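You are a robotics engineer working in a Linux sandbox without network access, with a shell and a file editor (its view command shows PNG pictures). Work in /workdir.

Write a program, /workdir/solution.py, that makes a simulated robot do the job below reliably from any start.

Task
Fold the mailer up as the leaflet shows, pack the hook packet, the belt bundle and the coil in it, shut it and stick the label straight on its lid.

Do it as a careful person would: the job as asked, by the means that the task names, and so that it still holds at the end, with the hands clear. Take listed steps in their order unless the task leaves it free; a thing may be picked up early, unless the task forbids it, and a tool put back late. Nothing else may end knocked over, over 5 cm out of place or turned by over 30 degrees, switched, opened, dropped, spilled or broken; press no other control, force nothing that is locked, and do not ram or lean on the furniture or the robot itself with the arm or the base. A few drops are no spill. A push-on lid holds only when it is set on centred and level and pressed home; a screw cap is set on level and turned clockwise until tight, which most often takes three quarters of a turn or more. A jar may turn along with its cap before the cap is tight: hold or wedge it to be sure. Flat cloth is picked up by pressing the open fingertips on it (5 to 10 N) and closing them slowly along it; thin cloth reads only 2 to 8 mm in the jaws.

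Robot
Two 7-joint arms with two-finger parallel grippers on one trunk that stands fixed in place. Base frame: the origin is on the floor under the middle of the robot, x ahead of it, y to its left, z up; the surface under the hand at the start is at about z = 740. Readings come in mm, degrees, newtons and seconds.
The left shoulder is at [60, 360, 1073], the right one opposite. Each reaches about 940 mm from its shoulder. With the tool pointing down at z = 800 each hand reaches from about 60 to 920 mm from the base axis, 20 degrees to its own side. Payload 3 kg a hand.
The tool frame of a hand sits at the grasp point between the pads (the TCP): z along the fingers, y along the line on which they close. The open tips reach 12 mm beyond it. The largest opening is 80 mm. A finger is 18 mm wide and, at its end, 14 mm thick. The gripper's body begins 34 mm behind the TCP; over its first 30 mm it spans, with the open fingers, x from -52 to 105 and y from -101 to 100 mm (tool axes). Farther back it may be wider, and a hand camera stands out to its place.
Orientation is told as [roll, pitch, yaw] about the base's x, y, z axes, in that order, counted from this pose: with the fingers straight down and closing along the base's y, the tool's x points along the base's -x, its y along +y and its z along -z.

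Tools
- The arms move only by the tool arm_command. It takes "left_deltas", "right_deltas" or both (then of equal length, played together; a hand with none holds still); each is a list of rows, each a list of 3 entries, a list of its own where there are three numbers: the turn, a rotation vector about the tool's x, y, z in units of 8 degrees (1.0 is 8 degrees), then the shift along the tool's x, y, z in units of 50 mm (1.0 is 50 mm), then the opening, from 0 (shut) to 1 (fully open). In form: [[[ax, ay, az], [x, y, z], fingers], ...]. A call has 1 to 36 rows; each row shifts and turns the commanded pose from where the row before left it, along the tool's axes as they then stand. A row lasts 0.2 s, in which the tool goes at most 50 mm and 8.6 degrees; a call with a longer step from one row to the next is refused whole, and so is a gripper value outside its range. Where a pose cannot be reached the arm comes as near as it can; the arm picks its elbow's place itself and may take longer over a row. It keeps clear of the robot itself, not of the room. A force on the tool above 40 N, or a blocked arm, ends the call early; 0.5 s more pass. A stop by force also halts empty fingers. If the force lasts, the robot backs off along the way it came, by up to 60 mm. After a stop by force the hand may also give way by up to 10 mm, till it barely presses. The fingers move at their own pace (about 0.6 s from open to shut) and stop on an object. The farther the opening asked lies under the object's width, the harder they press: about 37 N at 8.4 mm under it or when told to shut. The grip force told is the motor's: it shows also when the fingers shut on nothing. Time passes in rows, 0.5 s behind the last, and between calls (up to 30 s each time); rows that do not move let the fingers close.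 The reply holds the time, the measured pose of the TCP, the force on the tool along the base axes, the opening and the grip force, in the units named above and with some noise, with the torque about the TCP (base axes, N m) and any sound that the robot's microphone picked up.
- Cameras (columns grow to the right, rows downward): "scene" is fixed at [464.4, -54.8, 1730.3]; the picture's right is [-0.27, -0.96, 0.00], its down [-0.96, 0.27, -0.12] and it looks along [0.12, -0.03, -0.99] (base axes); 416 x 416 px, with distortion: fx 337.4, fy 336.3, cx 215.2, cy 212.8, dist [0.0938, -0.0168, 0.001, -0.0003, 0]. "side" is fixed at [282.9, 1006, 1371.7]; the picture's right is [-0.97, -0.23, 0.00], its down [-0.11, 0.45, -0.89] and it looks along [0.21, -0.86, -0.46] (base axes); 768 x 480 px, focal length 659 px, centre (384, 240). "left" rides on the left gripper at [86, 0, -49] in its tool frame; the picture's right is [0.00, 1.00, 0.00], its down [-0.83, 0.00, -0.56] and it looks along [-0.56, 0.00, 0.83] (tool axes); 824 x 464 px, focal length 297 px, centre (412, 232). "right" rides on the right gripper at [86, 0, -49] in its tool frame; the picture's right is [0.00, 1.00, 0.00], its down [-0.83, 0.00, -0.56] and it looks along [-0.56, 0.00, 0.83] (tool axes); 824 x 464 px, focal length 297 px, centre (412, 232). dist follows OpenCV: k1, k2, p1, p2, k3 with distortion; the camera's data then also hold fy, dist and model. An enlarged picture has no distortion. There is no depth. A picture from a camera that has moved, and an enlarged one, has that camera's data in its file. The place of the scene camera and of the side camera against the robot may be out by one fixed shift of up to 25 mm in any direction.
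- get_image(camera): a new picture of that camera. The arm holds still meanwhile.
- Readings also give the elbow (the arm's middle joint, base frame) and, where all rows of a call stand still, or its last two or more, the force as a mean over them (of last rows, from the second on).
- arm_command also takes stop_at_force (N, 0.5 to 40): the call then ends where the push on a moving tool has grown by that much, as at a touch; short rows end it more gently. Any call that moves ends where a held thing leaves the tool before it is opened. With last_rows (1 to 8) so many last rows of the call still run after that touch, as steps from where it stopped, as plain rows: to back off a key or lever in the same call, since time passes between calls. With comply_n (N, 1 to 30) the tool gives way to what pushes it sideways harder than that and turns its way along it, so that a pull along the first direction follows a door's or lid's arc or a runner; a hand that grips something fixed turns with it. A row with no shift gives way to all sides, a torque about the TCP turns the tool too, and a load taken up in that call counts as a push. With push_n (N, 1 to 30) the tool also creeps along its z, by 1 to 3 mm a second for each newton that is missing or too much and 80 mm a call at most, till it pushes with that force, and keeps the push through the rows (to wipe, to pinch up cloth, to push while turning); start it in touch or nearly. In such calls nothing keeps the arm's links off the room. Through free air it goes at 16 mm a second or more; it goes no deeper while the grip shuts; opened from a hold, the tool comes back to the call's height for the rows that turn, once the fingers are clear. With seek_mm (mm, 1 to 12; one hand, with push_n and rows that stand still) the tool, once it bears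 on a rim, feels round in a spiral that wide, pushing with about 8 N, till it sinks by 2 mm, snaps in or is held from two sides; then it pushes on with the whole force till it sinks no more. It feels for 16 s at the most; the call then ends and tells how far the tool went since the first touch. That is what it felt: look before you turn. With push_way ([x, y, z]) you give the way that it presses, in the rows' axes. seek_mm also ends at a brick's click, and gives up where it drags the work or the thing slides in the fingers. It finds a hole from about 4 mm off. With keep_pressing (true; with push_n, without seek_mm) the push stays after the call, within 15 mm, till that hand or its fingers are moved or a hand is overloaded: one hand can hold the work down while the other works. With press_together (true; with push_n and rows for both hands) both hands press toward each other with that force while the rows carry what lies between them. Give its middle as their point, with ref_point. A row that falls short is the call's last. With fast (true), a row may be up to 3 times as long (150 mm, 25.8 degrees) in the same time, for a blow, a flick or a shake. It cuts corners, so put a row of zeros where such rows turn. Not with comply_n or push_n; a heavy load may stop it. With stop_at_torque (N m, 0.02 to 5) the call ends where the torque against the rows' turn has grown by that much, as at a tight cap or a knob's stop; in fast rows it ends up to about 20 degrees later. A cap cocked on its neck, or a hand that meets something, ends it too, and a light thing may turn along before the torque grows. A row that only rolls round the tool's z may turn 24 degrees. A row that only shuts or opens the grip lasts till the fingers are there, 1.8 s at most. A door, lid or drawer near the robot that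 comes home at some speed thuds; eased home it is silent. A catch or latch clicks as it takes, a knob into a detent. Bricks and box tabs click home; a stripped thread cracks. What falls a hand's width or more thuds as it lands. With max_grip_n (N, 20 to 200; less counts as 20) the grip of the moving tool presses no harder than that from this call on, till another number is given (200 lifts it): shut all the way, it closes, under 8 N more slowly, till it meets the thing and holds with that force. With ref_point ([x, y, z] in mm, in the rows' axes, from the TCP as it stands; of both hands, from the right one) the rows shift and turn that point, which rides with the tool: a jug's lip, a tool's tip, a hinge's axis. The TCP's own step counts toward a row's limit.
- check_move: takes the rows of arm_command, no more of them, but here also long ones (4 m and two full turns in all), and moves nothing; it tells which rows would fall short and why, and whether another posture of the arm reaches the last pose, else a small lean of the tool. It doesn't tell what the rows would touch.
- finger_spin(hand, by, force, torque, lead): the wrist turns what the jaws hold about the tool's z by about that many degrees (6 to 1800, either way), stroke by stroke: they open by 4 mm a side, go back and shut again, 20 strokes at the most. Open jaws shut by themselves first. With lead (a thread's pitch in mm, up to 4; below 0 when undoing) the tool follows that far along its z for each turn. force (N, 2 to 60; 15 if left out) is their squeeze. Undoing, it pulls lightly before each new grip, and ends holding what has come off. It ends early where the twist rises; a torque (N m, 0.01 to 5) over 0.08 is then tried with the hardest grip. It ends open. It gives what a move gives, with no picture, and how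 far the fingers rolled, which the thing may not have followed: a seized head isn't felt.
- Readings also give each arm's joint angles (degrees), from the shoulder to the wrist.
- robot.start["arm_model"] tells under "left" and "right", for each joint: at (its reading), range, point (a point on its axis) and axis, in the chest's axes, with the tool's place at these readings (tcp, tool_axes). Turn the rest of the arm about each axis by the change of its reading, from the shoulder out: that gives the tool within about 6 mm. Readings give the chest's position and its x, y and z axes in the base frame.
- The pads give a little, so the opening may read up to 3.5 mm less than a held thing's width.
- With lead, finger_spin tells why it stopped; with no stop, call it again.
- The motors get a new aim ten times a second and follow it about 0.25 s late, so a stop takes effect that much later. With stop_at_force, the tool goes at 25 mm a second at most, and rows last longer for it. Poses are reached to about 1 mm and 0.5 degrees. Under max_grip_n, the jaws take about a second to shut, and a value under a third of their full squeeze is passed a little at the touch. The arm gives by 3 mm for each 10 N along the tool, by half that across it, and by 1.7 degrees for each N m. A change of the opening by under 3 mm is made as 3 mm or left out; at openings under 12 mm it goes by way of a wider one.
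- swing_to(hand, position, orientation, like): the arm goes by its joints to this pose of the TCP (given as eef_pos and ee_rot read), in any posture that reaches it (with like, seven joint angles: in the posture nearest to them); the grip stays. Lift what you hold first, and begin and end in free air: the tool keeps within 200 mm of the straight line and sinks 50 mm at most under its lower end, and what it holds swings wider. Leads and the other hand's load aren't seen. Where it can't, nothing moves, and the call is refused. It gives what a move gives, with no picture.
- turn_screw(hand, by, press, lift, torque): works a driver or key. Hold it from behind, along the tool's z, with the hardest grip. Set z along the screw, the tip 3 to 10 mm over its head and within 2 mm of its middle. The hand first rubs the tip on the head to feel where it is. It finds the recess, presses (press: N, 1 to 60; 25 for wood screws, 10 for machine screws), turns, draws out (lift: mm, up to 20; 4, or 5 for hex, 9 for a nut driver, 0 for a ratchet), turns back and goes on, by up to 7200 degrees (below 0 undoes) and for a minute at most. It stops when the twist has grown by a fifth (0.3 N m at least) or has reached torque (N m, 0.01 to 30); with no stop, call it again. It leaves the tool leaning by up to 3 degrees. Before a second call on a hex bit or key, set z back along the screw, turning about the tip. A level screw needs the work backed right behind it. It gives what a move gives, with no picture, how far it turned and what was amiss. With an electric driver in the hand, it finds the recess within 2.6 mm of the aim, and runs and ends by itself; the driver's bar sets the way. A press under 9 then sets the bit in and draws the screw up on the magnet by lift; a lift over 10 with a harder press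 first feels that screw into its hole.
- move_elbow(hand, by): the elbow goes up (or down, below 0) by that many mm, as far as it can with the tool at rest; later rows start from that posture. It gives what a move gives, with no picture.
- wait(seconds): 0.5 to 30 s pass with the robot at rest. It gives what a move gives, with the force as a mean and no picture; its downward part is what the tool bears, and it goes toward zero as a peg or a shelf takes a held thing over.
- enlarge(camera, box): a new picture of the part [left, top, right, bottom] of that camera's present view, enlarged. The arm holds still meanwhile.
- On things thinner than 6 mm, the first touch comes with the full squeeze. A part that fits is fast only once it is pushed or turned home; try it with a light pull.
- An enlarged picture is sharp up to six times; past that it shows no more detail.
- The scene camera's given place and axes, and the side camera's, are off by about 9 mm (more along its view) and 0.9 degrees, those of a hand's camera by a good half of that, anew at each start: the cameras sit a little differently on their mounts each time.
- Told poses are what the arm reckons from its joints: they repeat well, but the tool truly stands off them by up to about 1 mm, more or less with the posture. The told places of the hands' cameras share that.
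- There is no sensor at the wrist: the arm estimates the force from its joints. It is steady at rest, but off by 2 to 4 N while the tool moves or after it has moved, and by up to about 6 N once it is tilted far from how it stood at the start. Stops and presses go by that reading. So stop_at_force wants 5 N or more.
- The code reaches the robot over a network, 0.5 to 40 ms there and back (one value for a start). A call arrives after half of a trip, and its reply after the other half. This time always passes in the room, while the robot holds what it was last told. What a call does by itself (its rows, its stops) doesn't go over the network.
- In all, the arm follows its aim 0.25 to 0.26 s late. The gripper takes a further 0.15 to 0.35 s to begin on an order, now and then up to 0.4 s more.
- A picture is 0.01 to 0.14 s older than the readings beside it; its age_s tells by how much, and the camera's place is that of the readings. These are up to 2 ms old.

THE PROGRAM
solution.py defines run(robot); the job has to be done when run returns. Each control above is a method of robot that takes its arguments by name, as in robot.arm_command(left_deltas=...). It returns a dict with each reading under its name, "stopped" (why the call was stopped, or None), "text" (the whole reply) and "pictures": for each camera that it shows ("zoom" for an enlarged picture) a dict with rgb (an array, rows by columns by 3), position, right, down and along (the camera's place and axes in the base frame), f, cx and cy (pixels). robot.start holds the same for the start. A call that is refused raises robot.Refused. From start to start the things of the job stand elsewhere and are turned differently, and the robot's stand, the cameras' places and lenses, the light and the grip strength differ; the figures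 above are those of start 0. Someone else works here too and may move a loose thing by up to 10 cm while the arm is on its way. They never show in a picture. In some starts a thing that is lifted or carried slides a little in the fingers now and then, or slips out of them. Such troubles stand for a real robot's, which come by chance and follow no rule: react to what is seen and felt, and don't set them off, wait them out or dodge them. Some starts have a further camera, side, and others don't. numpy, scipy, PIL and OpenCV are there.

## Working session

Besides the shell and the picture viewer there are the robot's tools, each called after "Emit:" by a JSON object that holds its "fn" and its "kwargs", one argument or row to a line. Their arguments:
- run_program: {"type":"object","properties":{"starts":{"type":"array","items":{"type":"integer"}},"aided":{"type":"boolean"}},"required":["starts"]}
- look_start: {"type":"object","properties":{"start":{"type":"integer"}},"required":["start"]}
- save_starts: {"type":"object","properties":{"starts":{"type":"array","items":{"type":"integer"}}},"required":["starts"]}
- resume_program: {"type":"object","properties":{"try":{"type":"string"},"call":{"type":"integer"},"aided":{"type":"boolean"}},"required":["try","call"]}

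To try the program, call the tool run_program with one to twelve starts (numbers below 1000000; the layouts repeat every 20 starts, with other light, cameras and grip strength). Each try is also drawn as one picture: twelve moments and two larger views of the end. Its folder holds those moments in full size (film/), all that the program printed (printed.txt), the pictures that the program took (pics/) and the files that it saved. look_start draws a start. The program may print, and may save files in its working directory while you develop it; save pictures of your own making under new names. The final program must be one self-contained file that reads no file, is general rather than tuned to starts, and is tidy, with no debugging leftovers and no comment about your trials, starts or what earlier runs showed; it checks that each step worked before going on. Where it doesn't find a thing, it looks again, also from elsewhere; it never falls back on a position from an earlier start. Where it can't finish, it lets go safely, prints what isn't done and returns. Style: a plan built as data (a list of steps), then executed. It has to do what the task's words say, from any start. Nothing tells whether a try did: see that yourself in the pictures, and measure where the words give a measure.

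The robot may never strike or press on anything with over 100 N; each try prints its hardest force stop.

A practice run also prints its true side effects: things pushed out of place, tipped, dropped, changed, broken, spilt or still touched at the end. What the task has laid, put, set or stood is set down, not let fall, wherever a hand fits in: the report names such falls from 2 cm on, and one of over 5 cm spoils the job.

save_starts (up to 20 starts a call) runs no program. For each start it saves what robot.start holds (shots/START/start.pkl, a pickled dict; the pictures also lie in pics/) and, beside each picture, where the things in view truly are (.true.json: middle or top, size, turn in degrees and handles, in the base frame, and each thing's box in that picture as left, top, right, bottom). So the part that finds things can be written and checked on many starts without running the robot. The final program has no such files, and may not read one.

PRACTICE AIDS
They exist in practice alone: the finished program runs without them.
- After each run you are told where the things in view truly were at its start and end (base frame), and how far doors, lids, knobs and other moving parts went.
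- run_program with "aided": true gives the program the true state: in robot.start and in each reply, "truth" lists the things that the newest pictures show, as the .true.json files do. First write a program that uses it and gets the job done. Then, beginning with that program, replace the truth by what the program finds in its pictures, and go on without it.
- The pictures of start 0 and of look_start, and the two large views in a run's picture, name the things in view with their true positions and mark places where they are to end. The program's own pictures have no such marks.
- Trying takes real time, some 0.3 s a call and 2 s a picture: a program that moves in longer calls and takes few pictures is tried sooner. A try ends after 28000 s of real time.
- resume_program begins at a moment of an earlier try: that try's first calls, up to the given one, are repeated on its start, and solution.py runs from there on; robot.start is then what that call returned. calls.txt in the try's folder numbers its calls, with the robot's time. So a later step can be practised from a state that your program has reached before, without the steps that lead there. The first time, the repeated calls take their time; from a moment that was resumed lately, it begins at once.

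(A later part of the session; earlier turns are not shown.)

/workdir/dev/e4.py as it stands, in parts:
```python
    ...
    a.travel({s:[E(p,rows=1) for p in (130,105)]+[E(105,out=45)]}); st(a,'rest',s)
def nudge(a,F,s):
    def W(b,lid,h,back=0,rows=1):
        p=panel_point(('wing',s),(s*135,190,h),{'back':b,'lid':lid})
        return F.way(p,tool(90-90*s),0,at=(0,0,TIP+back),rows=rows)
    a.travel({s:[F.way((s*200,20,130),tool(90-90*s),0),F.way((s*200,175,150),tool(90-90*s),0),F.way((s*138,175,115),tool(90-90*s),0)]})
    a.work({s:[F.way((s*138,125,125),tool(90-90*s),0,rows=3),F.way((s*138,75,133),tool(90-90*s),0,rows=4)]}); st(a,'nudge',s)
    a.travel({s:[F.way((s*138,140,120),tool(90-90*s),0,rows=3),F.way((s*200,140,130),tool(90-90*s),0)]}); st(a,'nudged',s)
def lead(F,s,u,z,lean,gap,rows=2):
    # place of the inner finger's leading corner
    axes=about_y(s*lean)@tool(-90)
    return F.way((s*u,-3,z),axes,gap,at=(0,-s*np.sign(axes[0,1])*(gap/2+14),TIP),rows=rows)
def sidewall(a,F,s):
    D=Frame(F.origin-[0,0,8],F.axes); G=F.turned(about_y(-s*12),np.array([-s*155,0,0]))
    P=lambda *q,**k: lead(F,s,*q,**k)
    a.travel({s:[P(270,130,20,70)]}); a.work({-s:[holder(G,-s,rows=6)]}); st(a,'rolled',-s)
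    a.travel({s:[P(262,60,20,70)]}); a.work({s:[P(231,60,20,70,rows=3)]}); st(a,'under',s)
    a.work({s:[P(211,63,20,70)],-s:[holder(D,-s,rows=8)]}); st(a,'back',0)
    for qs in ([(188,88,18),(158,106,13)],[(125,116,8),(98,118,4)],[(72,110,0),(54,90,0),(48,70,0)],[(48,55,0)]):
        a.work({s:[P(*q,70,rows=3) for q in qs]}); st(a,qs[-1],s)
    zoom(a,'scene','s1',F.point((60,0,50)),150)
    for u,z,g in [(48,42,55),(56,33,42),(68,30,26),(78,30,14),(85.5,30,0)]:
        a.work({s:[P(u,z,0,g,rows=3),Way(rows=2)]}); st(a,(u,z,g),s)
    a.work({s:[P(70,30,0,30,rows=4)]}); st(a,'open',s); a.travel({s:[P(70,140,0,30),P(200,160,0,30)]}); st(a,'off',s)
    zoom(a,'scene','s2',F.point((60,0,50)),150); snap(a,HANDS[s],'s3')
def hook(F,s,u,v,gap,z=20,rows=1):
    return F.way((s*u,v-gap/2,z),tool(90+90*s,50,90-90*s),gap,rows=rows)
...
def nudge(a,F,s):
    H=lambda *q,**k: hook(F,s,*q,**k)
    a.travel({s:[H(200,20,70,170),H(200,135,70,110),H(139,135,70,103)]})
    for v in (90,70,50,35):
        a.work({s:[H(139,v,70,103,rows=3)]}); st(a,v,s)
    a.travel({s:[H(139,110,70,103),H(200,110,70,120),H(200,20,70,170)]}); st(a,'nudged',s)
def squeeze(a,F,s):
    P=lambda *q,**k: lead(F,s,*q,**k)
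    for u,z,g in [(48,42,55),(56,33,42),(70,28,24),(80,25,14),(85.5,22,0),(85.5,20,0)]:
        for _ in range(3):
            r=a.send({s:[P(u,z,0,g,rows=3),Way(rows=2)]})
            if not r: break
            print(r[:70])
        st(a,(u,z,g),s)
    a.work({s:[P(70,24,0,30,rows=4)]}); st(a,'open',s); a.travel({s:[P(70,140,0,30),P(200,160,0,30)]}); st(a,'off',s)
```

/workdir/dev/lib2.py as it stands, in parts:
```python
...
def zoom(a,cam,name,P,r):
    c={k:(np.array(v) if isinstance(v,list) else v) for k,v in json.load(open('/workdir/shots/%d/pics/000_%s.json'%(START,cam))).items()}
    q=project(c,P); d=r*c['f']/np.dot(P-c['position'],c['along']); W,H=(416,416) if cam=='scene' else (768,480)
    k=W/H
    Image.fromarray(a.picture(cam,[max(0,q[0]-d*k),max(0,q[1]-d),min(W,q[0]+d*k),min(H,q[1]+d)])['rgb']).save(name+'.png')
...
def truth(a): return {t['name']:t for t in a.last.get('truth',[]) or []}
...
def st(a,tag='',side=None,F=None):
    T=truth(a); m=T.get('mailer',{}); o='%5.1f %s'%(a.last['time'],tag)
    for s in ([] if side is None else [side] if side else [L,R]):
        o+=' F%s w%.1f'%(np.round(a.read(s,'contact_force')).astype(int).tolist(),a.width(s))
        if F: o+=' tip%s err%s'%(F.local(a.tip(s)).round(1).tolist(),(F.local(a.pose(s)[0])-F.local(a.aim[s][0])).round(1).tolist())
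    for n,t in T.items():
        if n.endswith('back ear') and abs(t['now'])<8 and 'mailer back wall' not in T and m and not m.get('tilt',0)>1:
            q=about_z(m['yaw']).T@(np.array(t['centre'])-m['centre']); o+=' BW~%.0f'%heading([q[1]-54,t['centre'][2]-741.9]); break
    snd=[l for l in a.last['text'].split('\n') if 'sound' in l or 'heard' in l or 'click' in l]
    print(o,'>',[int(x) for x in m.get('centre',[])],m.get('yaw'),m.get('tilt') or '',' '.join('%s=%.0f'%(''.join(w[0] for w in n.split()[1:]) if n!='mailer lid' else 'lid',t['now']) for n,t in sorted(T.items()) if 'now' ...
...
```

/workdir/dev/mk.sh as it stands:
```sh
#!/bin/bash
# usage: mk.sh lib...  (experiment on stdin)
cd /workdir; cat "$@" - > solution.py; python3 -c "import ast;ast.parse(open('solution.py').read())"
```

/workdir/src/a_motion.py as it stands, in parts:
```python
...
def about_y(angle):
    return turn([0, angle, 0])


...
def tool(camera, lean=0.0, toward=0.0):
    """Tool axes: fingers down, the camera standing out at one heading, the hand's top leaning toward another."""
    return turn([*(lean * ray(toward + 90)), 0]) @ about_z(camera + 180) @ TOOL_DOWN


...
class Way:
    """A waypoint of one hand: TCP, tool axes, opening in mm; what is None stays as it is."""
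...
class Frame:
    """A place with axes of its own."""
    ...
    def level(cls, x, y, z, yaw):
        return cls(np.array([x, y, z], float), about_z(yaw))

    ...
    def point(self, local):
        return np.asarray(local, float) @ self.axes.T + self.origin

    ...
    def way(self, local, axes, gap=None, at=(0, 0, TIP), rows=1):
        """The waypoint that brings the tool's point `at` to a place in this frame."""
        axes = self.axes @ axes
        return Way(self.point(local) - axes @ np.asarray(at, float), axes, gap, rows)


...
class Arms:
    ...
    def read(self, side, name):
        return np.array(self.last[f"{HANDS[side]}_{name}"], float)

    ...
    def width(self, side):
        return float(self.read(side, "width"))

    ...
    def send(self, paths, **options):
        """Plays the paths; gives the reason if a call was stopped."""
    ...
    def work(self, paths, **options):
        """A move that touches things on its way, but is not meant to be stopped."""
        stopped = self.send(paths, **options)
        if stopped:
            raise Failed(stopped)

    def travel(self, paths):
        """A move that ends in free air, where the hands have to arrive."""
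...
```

```bash
cd /workdir; grep " 190.2" runs/050_start0/calls.txt
python3 - <<'E'
s=open('dev/e4.py').read()
i=s.index("    zoom(a,'scene','s1'"); j=s.index("def hook(")
s=s[:i]+s[j:]
i=s.index("def nudge(a,F,s):\n    def W"); j=s.index("def lead(")
s=s[:i]+s[j:]
s=s.replace("for v in (90,70,50,35):\n        a.work({s:[H(139,v,70,103,rows=3)]}); st(a,v,s)","a.work({s:[H(139,90,70,103,rows=3),H(139,62,70,103,rows=4)]}); st(a,'nudge',s)")
i=s.index("def squeeze(")
s=s[:i]+'''def squeeze(a,F,s):
    P=lambda *q,**k: lead(F,s,*q,**k)
    for u,z,g in [(48,42,55),(56,33,42),(70,29,24),(81,29,9.6),(81,25,9.6),(81,22,9.6),(81,20,9.6)]:
        for _ in range(3):
            r=a.send({s:[P(u,z,0,g,rows=3),Way(rows=2)]})
            if not r: break
            print(r[:70])
        st(a,(u,z,g),s)
    a.work({s:[P(70,22,0,30,rows=4)]}); st(a,'open',s); a.travel({s:[P(70,140,0,30),P(200,160,0,30)]}); st(a,'off',s)
'''
open('dev/e4.py','w').write(s)
s=open('dev/lib2.py').read()
s=s.replace("if 'sound' in l or","if 'ound' in l or 'icrophone' in l or")
open('dev/lib2.py','w').write(s)
E
dev/mk.sh src/a_motion.py src/b_model.py dev/lib2.py dev/e3.py dev/e4.py <<'E'
def exp(a):
    F=Frame.level(471,5.5,740.4,-90); a.gap[L]=0; a.aim[L]=(a.aim[L][0]-[0,0,4],a.aim[L][1]); s=R
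    nudge(a,F,s); sidewall(a,F,s); squeeze(a,F,s); print(list(a.last))
    zoom(a,'scene','s2',F.point((60,0,50)),110)
E
```

```text
89 190.2 s arm_command
```

Emit:
{"fn": "resume_program", "kwargs": {
  "try": "runs/050_start0",
  "call": 89,
  "aided": true
}}

```text
start 0: the program ran to its end; ended at 234 s after 22 calls; force stops 0; side effects: sample box front is still touched; picture: runs/053_start0/film.png
truly, at the start (base frame, mm): mailer middle [458.0, -29.0, 741.0], turned -102.0 degrees; hook packet middle [670.0, 162.0, 748.0], turned -180.0 degrees; mailer inside top [462.0, -30.0, 743.0], turned -102.0 degrees; belt bundle middle [433.0, 276.0, 748.0], turned 98.0 degrees; coil middle [629.0, 254.0, 748.0], turned -105.0 degrees; label middle [618.0, -351.0, 815.0], turned -90.0 degrees; mailer left inner wall middle [501.0, 179.0, 741.0], turned to 0.0 degrees (shut 90.0, open 0.0); mailer right back ear middle [518.0, -168.0, 741.0], turned to 0.0 degrees (shut 90.0, open 0.0); mailer right wall top middle [422.0, -202.0, 741.0], turned to 0.0 degrees (shut 90.0, open 0.0); mailer right outer wall middle [430.0, -164.0, 741.0], turned to -0.0 degrees (shut 90.0, open 0.0); mailer left wall top middle [494.0, 143.0, 741.0], turned to 0.0 degrees (shut 90.0, open 0.0); mailer right inner wall middle [414.0, -238.0, 741.0], turned to 0.0 degrees (shut 90.0, open 0.0); mailer right lid wing middle [605.0, -180.0, 741.0], turned to 0.0 degrees (shut 90.0, open 0.0); mailer left outer wall middle [486.0, 106.0, 741.0], turned to -0.0 degrees (shut 90.0, open 0.0); mailer right front ear middle [347.0, -133.0, 741.0], turned to -0.0 degrees (shut 90.0, open 0.0); mailer left front ear middle [398.0, 110.0, 741.0], turned to -0.0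 degrees (shut 90.0, open 0.0)
truly, at the end (base frame, mm): mailer middle [472.0, 6.0, 741.0], turned -90.0 degrees; hook packet middle [668.0, 170.0, 748.0], turned 176.0 degrees; mailer inside top [476.0, 6.0, 743.0], turned -90.0 degrees; belt bundle middle [432.0, 285.0, 748.0], turned 100.0 degrees; coil middle [629.0, 254.0, 748.0], turned -105.0 degrees; label middle [618.0, -351.0, 815.0], turned -90.0 degrees; mailer left front ear middle [416.0, 129.0, 775.0], turned to -0.7 degrees (shut 90.0, open 0.0); mailer front wall middle [418.0, 5.0, 776.0], turned to 89.8 degrees (shut 90.0, open 0.0); mailer left outer wall middle [471.0, 144.0, 742.0], turned to 0.6 degrees (shut 90.0, open 0.0); mailer left wall top middle [470.0, 181.0, 742.0], turned to 1.2 degrees (shut 90.0, open 0.0); mailer left back ear middle [536.0, 129.0, 773.0], turned to -15.7 degrees (shut 90.0, open 0.0); mailer back wall middle [530.0, 6.0, 776.0], turned to 82.2 degrees (shut 90.0, open 0.0); mailer right wall top middle [473.0, -141.0, 799.0], turned to 43.3 degrees (shut 90.0, open 0.0); mailer right inner wall middle [473.0, -109.0, 814.0], turned to 64.9 degrees (shut 90.0, open 0.0); mailer left inner wall middle [470.0, 219.0, 744.0], turned to 1.2 degrees (shut 90.0, open 0.0); mailer right lid wing middle [566.0, -111.0, 853.0], turned to 1.3 degrees (shut 90.0, open 0.0)
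truly, parts that move: mailer left inner wall turns from 90 (shut) to 0 (open) degrees: 0 at the start, 0 to 4.2 on the way, 1.2 at the end; mailer right back ear turns from 90 (shut) to 0 (open) degrees: 0 at the start, -15.8 to 147.9 on the way, 90.2 at the end; mailer right wall top turns from 90 (shut) to 0 (open) degrees: 0 at the start, -0.5 to 80 on the way, 43.3 at the end; mailer right outer wall turns from 90 (shut) to 0 (open) degrees: -0 at the start, -0 to 90.4 on the way, 90.4 at the end; mailer left wall top turns from 90 (shut) to 0 (open) degrees: 0 at the start, 0 to 5.1 on the way, 1.2 at the end; mailer right inner wall turns from 90 (shut) to 0 (open) degrees: 0 at the start, 0 to 110 on the way, 64.9 at the end; mailer right lid wing turns from 90 (shut) to 0 (open) degrees: 0 at the start, -1.4 to 7.4 on the way, 1.3 at the end; mailer left outer wall turns from 90 (shut) to 0 (open) degrees: -0 at the start, -0 to 2.7 on the way, 0.6 at the end
197.7 nudge F[-2, 1, -1] w69.9 > [470, 5, 742] -91.0  fw=90 lbe=-16 rbe=84 rfe=94 rlw=7
200.6 nudged F[-1, 1, -1] w69.7 > [471, 6, 742] -90.0  bw=84 fw=90 lbe=-16 llw=4 lid=-27
205.9 rolled F[1, 0, 0] w2.8 > [470, 9, 776] -90.0 12 bw=82 fw=88 lbe=-16 liw=4 llw=4 low=3 lwt=5
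208.3 under F[0, -3, 0] w69.2 > [471, 11, 775] -90.0 12 bw=82 fw=88 lbe=-16 liw=4 low=3 lwt=5
210.5 back F[0, 5, 10] w2.8 F[0, -2, 1] w69.5 > [471, 7, 742] -90.0  bw=82 fw=90 lbe=-16 riw=12 row=23 rwt=13
212.2 (158, 106, 13) F[-1, -1, 1] w69.7 > [471, 7, 741] -90.0  fw=90 lbe=-16 rbe=84 riw=12 row=49 rwt=22
213.9 (98, 118, 4) F[-3, 0, -1] w69.7 > [471, 7, 741] -90.0  fw=90 rbe=88 rfe=94 riw=5 row=85 rwt=14
216.2 (48, 70, 0) F[-1, 1, 2] w69.5 > [472, 7, 741] -89.0  fw=90 rbe=90 rfe=94 riw=24 row=90 rwt=70
217.4 (48, 55, 0) F[2, 1, 2] w69.7 > [471, 7, 741] -89.0  bw=82 fw=90 rbe=90 rfe=94 riw=46 row=90 rwt=72
218.9 (48, 42, 55) F[1, 2, 2] w55.0 > [471, 6, 741] -90.0  bw=82 fw=90 rbe=90 rfe=94 riw=60 row=90 rwt=73
220.4 (56, 33, 42) F[0, 2, 2] w42.1 > [471, 6, 741] -90.0  bw=82 fw=90 rbe=90 rfe=94 riw=71 row=90 rwt=75
222.0 (70, 29, 24) F[0, 1, 0] w24.2 > [471, 6, 741] -90.0  bw=82 fw=90 rbe=89 rfe=91 riw=84 row=89 rwt=80
224.0 (81, 29, 9.6) F[2, 2, 3] w10.6 > [471, 6, 741] -90.0  bw=82 fw=90 rbe=90 rfe=90 riw=108 row=90 rwt=69
225.6 (81, 25, 9.6) F[-1, 1, 8] w10.1 > [471, 6, 741] -90.0  bw=82 fw=90 rbe=90 rfe=90 riw=110 row=90 rwt=69
227.1 (81, 22, 9.6) F[-3, 0, 13] w10.1 > [471, 6, 741] -90.0  bw=82 fw=90 rbe=90 rfe=90 riw=110 row=90 rwt=69
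228.6 (81, 20, 9.6) F[-2, -1, 17] w10.1 > [471, 6, 741] -90.0  bw=82 fw=90 rbe=90 rfe=90 riw=110 row=90 rwt=69
231.0 open F[-1, -3, 13] w29.9 > [471, 6, 741] -90.0  bw=82 fw=90 rbe=90 rfe=90 riw=110 row=90 rwt=69
233.5 off F[-1, 0, 1] w29.9 > [472, 6, 741] -90.0  bw=82 fw=90 lbe=-16 riw=65 rwt=43
['stopped', 'text', 'time', 'left_eef_pos', 'left_ee_rot', 'left_contact_force', 'left_wrist_torque', 'left_width', 'left_gripper_force', 'left_joint angles', 'left_elbow', 'right_eef_pos', 'right_ee_rot', 'right_contact_force', 'right_wrist_torque', 'right_width', 'right_gripper_force', 'right_joint angles', 'right_elbow', "right joints allow a turn about the tool's z of", 'chest position', 'chest axes', 'truth', 'pictures', 'arm_model', "left joints allow a turn about the tool's z of", 'left_mean force', 'right_mean force']
```

```bash
cd /workdir; grep " 222.0" runs/053_start0/calls.txt
dev/mk.sh src/a_motion.py src/b_model.py dev/lib2.py dev/e3.py dev/e4.py <<'E'
def exp(a):
    F=Frame.level(471,6,740.4,-89.6); a.gap[L]=0; a.aim[L]=(a.aim[L][0]-[0,0,4],a.aim[L][1]); s=R; a.gap[R]=24
    def P(z,g,lean=-6,u=99.7,rows=3): return F.way((s*u,-3,z),about_y(s*lean)@tool(-90),g,rows=rows)
    def go(tag,w,**k):
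        r=a.send({s:[w,Way(rows=2)]},**k); T=truth(a)
        print(tag,r,a.read(s,'contact_force').round().tolist(),a.width(s),a.read(s,'gripper_force'),[T['mailer right '+n]['now'] for n in ('outer wall','wall top','inner wall') if 'mailer right '+n in T],[l for l in a.last['text'].split('\n') if not l.startswith(('left','right','chest','time','stops'))])
    go('16',P(29,16,u=98)); go('pre',P(19,16,u=99)); go('close',P(19,0,rows=6),max_grip_n=20); go('open',P(19,14)); go('open',P(19,30,u=97))
    a.travel({s:[P(140,30,0),P(160,30,0,u=220)]}); st(a,'off',s)
    zoom(a,'scene','s2',F.point((90,0,20)),70)
E
```

```text
104 222.0 s arm_command
```

```bash
cd /workdir; ls; ls dev src; cat src/a_motion.py src/b_model.py
```

```text
dev
pics
runs
shots
solution.py
src
start0
dev:
all0.png
all1.png
coll.py
e1.py
e2.py
e3.py
e4.py
geo.py
leaf.png
lib0.py
lib1.py
lib2.py
m.py
mk.sh
off.sh
rect.py
t.png
tile.py
top.py

src:
a_motion.py
b_model.py
b_tmp.py
"""Folds a die-cut mailer, packs three things in it, shuts it and labels it."""
from dataclasses import dataclass, field, replace

import cv2
import numpy as np
from scipy.optimize import least_squares
from scipy.spatial.transform import Rotation

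HANDS = {-1: "left", 1: "right"}
UP = np.array([0.0, 0.0, 1.0])
TIP = 12.0           # the fingertips reach this far beyond the TCP
OPEN = 80.0          # largest opening
TOOL_DOWN = np.diag([-1.0, 1.0, -1.0])
CAMERA_MIDDLE = {-1: 125.0, 1: 235.0}   # middle of the wrist's range, as the heading of the hand camera


class Failed(Exception):
    """A step did not come off."""


# ---------------------------------------------------------------- geometry

def turn(vector):
    """The rotation matrix of a rotation vector in degrees."""
    return Rotation.from_rotvec(np.asarray(vector, float), degrees=True).as_matrix()


def turn_of(matrix):
    return Rotation.from_matrix(matrix).as_rotvec(degrees=True)


def about_x(angle):
    return turn([angle, 0, 0])


def about_y(angle):
    return turn([0, angle, 0])


def about_z(angle):
    return turn([0, 0, angle])


def ray(angle):
    return np.array([np.cos(np.radians(angle)), np.sin(np.radians(angle))])


def heading(vector):
    return np.degrees(np.arctan2(vector[1], vector[0]))


def wrap(angle, period=360.0):
    return (angle + period / 2) % period - period / 2


def norm(vector):
    return np.linalg.norm(vector, axis=-1)


def tool(camera, lean=0.0, toward=0.0):
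    """Tool axes: fingers down, the camera standing out at one heading, the hand's top leaning toward another."""
    return turn([*(lean * ray(toward + 90)), 0]) @ about_z(camera + 180) @ TOOL_DOWN


def split_tool(axes, side):
    """Tool axes as [lean about x, lean about y, camera heading], the heading within that wrist's range."""
    normal = np.cross(UP, -axes[:, 2])
    lean = normal / max(norm(normal), 1e-9) * np.degrees(np.arctan2(norm(normal), -axes[2, 2]))
    camera = heading((turn(lean).T @ axes)[:, 0])
    return np.array([*lean[:2], CAMERA_MIDDLE[side] + wrap(camera - CAMERA_MIDDLE[side])])


def join_tool(parts):
    return turn([*parts[:2], 0]) @ tool(parts[2])


@dataclass
class Way:
    """A waypoint of one hand: TCP, tool axes, opening in mm; what is None stays as it is."""
    point: np.ndarray = None
    axes: np.ndarray = None
    gap: float = None
    rows: int = 1


@dataclass
class Frame:
    """A place with axes of its own."""
    origin: np.ndarray
    axes: np.ndarray

    @classmethod
    def level(cls, x, y, z, yaw):
        return cls(np.array([x, y, z], float), about_z(yaw))

    @property
    def yaw(self):
        return heading(self.axes[:, 0])

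    def point(self, local):
        return np.asarray(local, float) @ self.axes.T + self.origin

    def local(self, point):
        return (np.asarray(point, float) - self.origin) @ self.axes

    def turned(self, rotation, pivot):
        """This frame after a rotation about a point, both told in its own axes."""
        return Frame(self.point(pivot - rotation @ pivot), self.axes @ rotation)

    def way(self, local, axes, gap=None, at=(0, 0, TIP), rows=1):
        """The waypoint that brings the tool's point `at` to a place in this frame."""
        axes = self.axes @ axes
        return Way(self.point(local) - axes @ np.asarray(at, float), axes, gap, rows)


# ---------------------------------------------------------------- arms

def eased(length, top, gentle):
    """Shares of a stretch for its rows: short steps at both ends, none over `top`."""
    count = 1
    while True:
        rank = np.minimum(np.arange(count) + 1.4, np.arange(count)[::-1] + 1.0)
        steps = np.minimum(top, gentle * rank ** 1.2)
        if steps.sum() >= length:
            return np.cumsum(steps) / steps.sum()
        count += 1


class Arms:
    """Moves the hands through waypoints given in the base frame. A side is -1 (left) or 1 (right)."""

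    def __init__(self, robot):
        self.robot = robot
        self.last = dict(robot.start)
        self.aim = {side: self.pose(side) for side in HANDS}
        self.gap = {side: min(OPEN, self.width(side)) for side in HANDS}

    def note(self, reply):
        self.last.update(reply)
        return reply

    def read(self, side, name):
        return np.array(self.last[f"{HANDS[side]}_{name}"], float)

    def pose(self, side):
        axes = Rotation.from_euler("xyz", self.read(side, "ee_rot"), degrees=True).as_matrix()
        return self.read(side, "eef_pos"), axes @ TOOL_DOWN

    def tip(self, side):
        point, axes = self.pose(side)
        return point + TIP * axes[:, 2]

    def width(self, side):
        return float(self.read(side, "width"))

    def miss(self, side):
        """How far the hand stands from its aim, in mm; a degree counts as a millimetre."""
        (point, axes), (aim, aim_axes) = self.pose(side), self.aim[side]
        return max(norm(point - aim), norm(turn_of(axes.T @ aim_axes)))

    def poses(self, paths):
        """The (TCP, axes, opening) of each row for each hand; the hands reach their n-th waypoints together."""
        now = {side: (*self.aim[side], self.gap[side]) for side in paths}
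        rows = {side: [] for side in paths}
        for index in range(max(map(len, paths.values()))):
            legs, length, least = {}, 0.0, 1
            for side, path in paths.items():
                way = path[index] if index < len(path) else Way()
                point, axes, gap = now[side]
                now[side] = tuple(old if new is None else new
                                  for old, new in zip(now[side], (way.point, way.axes, way.gap)))
                parts = split_tool(axes, side)
                change = split_tool(now[side][1], side) - parts
                legs[side] = (point, now[side][0] - point, parts, change)
                length = max(length, norm(legs[side][1]), 5.6 * np.hypot(norm(change[:2]), change[2]))
                least = max(least, way.rows)
            shares = eased(length, 40.0, 12.0)
            if len(shares) < least:
                shares = np.arange(1, least + 1) / least
            for side, (point, shift, parts, change) in legs.items():
                rows[side] += [(point + k * shift, join_tool(parts + k * change), now[side][2]) for k in shares]
        return rows

    def send(self, paths, **options):
        """Plays the paths; gives the reason if a call was stopped."""
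        rows = self.poses(paths)
        for first in range(0, len(next(iter(rows.values()))), 36):
            deltas = {}
            for side in rows:
                deltas[f"{HANDS[side]}_deltas"] = listed = []
                for point, axes, gap in rows[side][first:first + 36]:
                    before, before_axes = self.aim[side]
                    listed.append([(turn_of(before_axes.T @ axes) / 8).tolist(),
                                   (before_axes.T @ (point - before) / 50).tolist(),
                                   float(np.clip(gap / OPEN, 0, 1))])
                    self.aim[side], self.gap[side] = (point, axes), gap
            stopped = self.note(self.robot.arm_command(**deltas, **options))["stopped"]
            if stopped or "push_n" in options:
                for side in rows:
                    self.aim[side] = self.pose(side)
            if stopped:
                return stopped
        return None

    def work(self, paths, **options):
        """A move that touches things on its way, but is not meant to be stopped."""
        stopped = self.send(paths, **options)
        if stopped:
            raise Failed(stopped)

    def travel(self, paths):
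        """A move that ends in free air, where the hands have to arrive."""
        self.work(paths)
        goals = {side: Way(*self.aim[side]) for side in paths}
        for attempt in range(3):
            late = [side for side in paths if self.miss(side) > 1.5]
            if not late:
                return
            if attempt:
                self.aim.update({side: self.pose(side) for side in late})
            self.work({side: [goals[side], Way()] for side in late})
        if any(self.miss(side) > 4 for side in paths):
            raise Failed("a hand did not get where it was sent")

    def press(self, side, force, keep=True):
        """Presses along the fingers, starting from just above the surface."""
        self.work({side: [Way(rows=6)]}, push_n=force, keep_pressing=keep)

    def wait(self, seconds):
        self.note(self.robot.wait(seconds=seconds))

    def picture(self, camera, box=None):
        if box is None:
            return self.note(self.robot.get_image(camera=camera))["pictures"][camera]
        return self.note(self.robot.enlarge(camera=camera, box=[int(v) for v in box]))["pictures"]["zoom"]



# ---------------------------------------------------------------- the mailer

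CARD = 3.0
HALF_DEPTH = 54.0    # from the middle of the base to the creases of the front and back walls
WALL = 69.0


def both_halves(points):
    """The outline that is made of these points and their mirror images across the middle line."""
    return points + [(-u, v) for u, v in points[::-1]]


def panels():
    """Each panel of the flat blank as (parent, heading away from its crease, the crease's distance, outline).

    The mailer's frame has its origin under the middle of the base, u to the right and v toward the lid."""
    corner = [(67.5 + 20 * np.cos(a), 271 + 20 * np.sin(a)) for a in np.radians([0, 22, 45, 68, 90])]
    notch = [(11 * np.cos(a), -122 + 11 * np.sin(a)) for a in np.radians([0, 35, 70])]
    ear = [(100, 58), (150, 58), (150, 105), (125, 119), (100, 121)]
    table = {
        "base": (None, 0, 0, both_halves([(103, -54), (103, 54)])),
        "front": ("base", -90, 54, both_halves([(100, -54), (100, -122)] + notch)),
        "back": ("base", 90, 54, both_halves([(100, 54), (100, 123)])),
        "lid": ("back", 90, 123, both_halves([(92, 123), (92, 228)])),
        "flap": ("lid", 90, 228, both_halves([(87.5, 228)] + corner)),
    }
    for side in HANDS:
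        for name, parent, reach, outline in [
            ("wing", "lid", 92, [(92, 127), (112, 135), (133, 149), (152, 171), (152, 202), (92, 223)]),
            ("front ear", "front", 100, [(u, -v) for u, v in ear]),
            ("back ear", "back", 100, ear),
            ("outer", "base", 103, [(103, -55.5), (172, -55.5), (172, 55.5), (103, 55.5)]),
            ("top", ("outer", side), 172, [(172, -51), (179, -51), (179, 51), (172, 51)]),
            ("inner", ("top", side), 179, [(179, -51), (247.5, -48), (247.5, 48), (179, 51)]),
        ]:
            table[name, side] = (parent, 90 - 90 * side, reach, [(side * u, v) for u, v in outline])
    return table


PANELS = panels()


def folded(panel, folds):
    """Rotation and shift that take a panel's points from the flat blank to where these folds put them."""
    parent, outward, reach, _ = PANELS[panel]
    if parent is None:
        return np.eye(3), np.zeros(3)
    rotation, shift = folded(parent, folds)
    crease = np.array([*(reach * ray(outward)), CARD / 2])
    own = turn([*(folds.get(panel, 0.0) * ray(outward - 90)), 0])
    return rotation @ own, rotation @ (crease - own @ crease) + shift


def panel_point(panel, flat, folds):
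    """Where a point (u, v, height over the middle of the card) of a panel lies in the mailer's frame."""
    rotation, shift = folded(panel, folds)
    return (np.asarray(flat, float) + [0, 0, CARD / 2]) @ rotation.T + shift


def pinch(panel, flat, inward, camera, folds):
    """Fingertip place and tool axes of a pinch on a panel; the headings are those in the flat blank."""
    x, z = np.array([*ray(camera), 0]), np.array([*ray(inward), 0])
    return panel_point(panel, [*flat, 0], folds), folded(panel, folds)[0] @ np.column_stack([x, np.cross(z, x), z])
```

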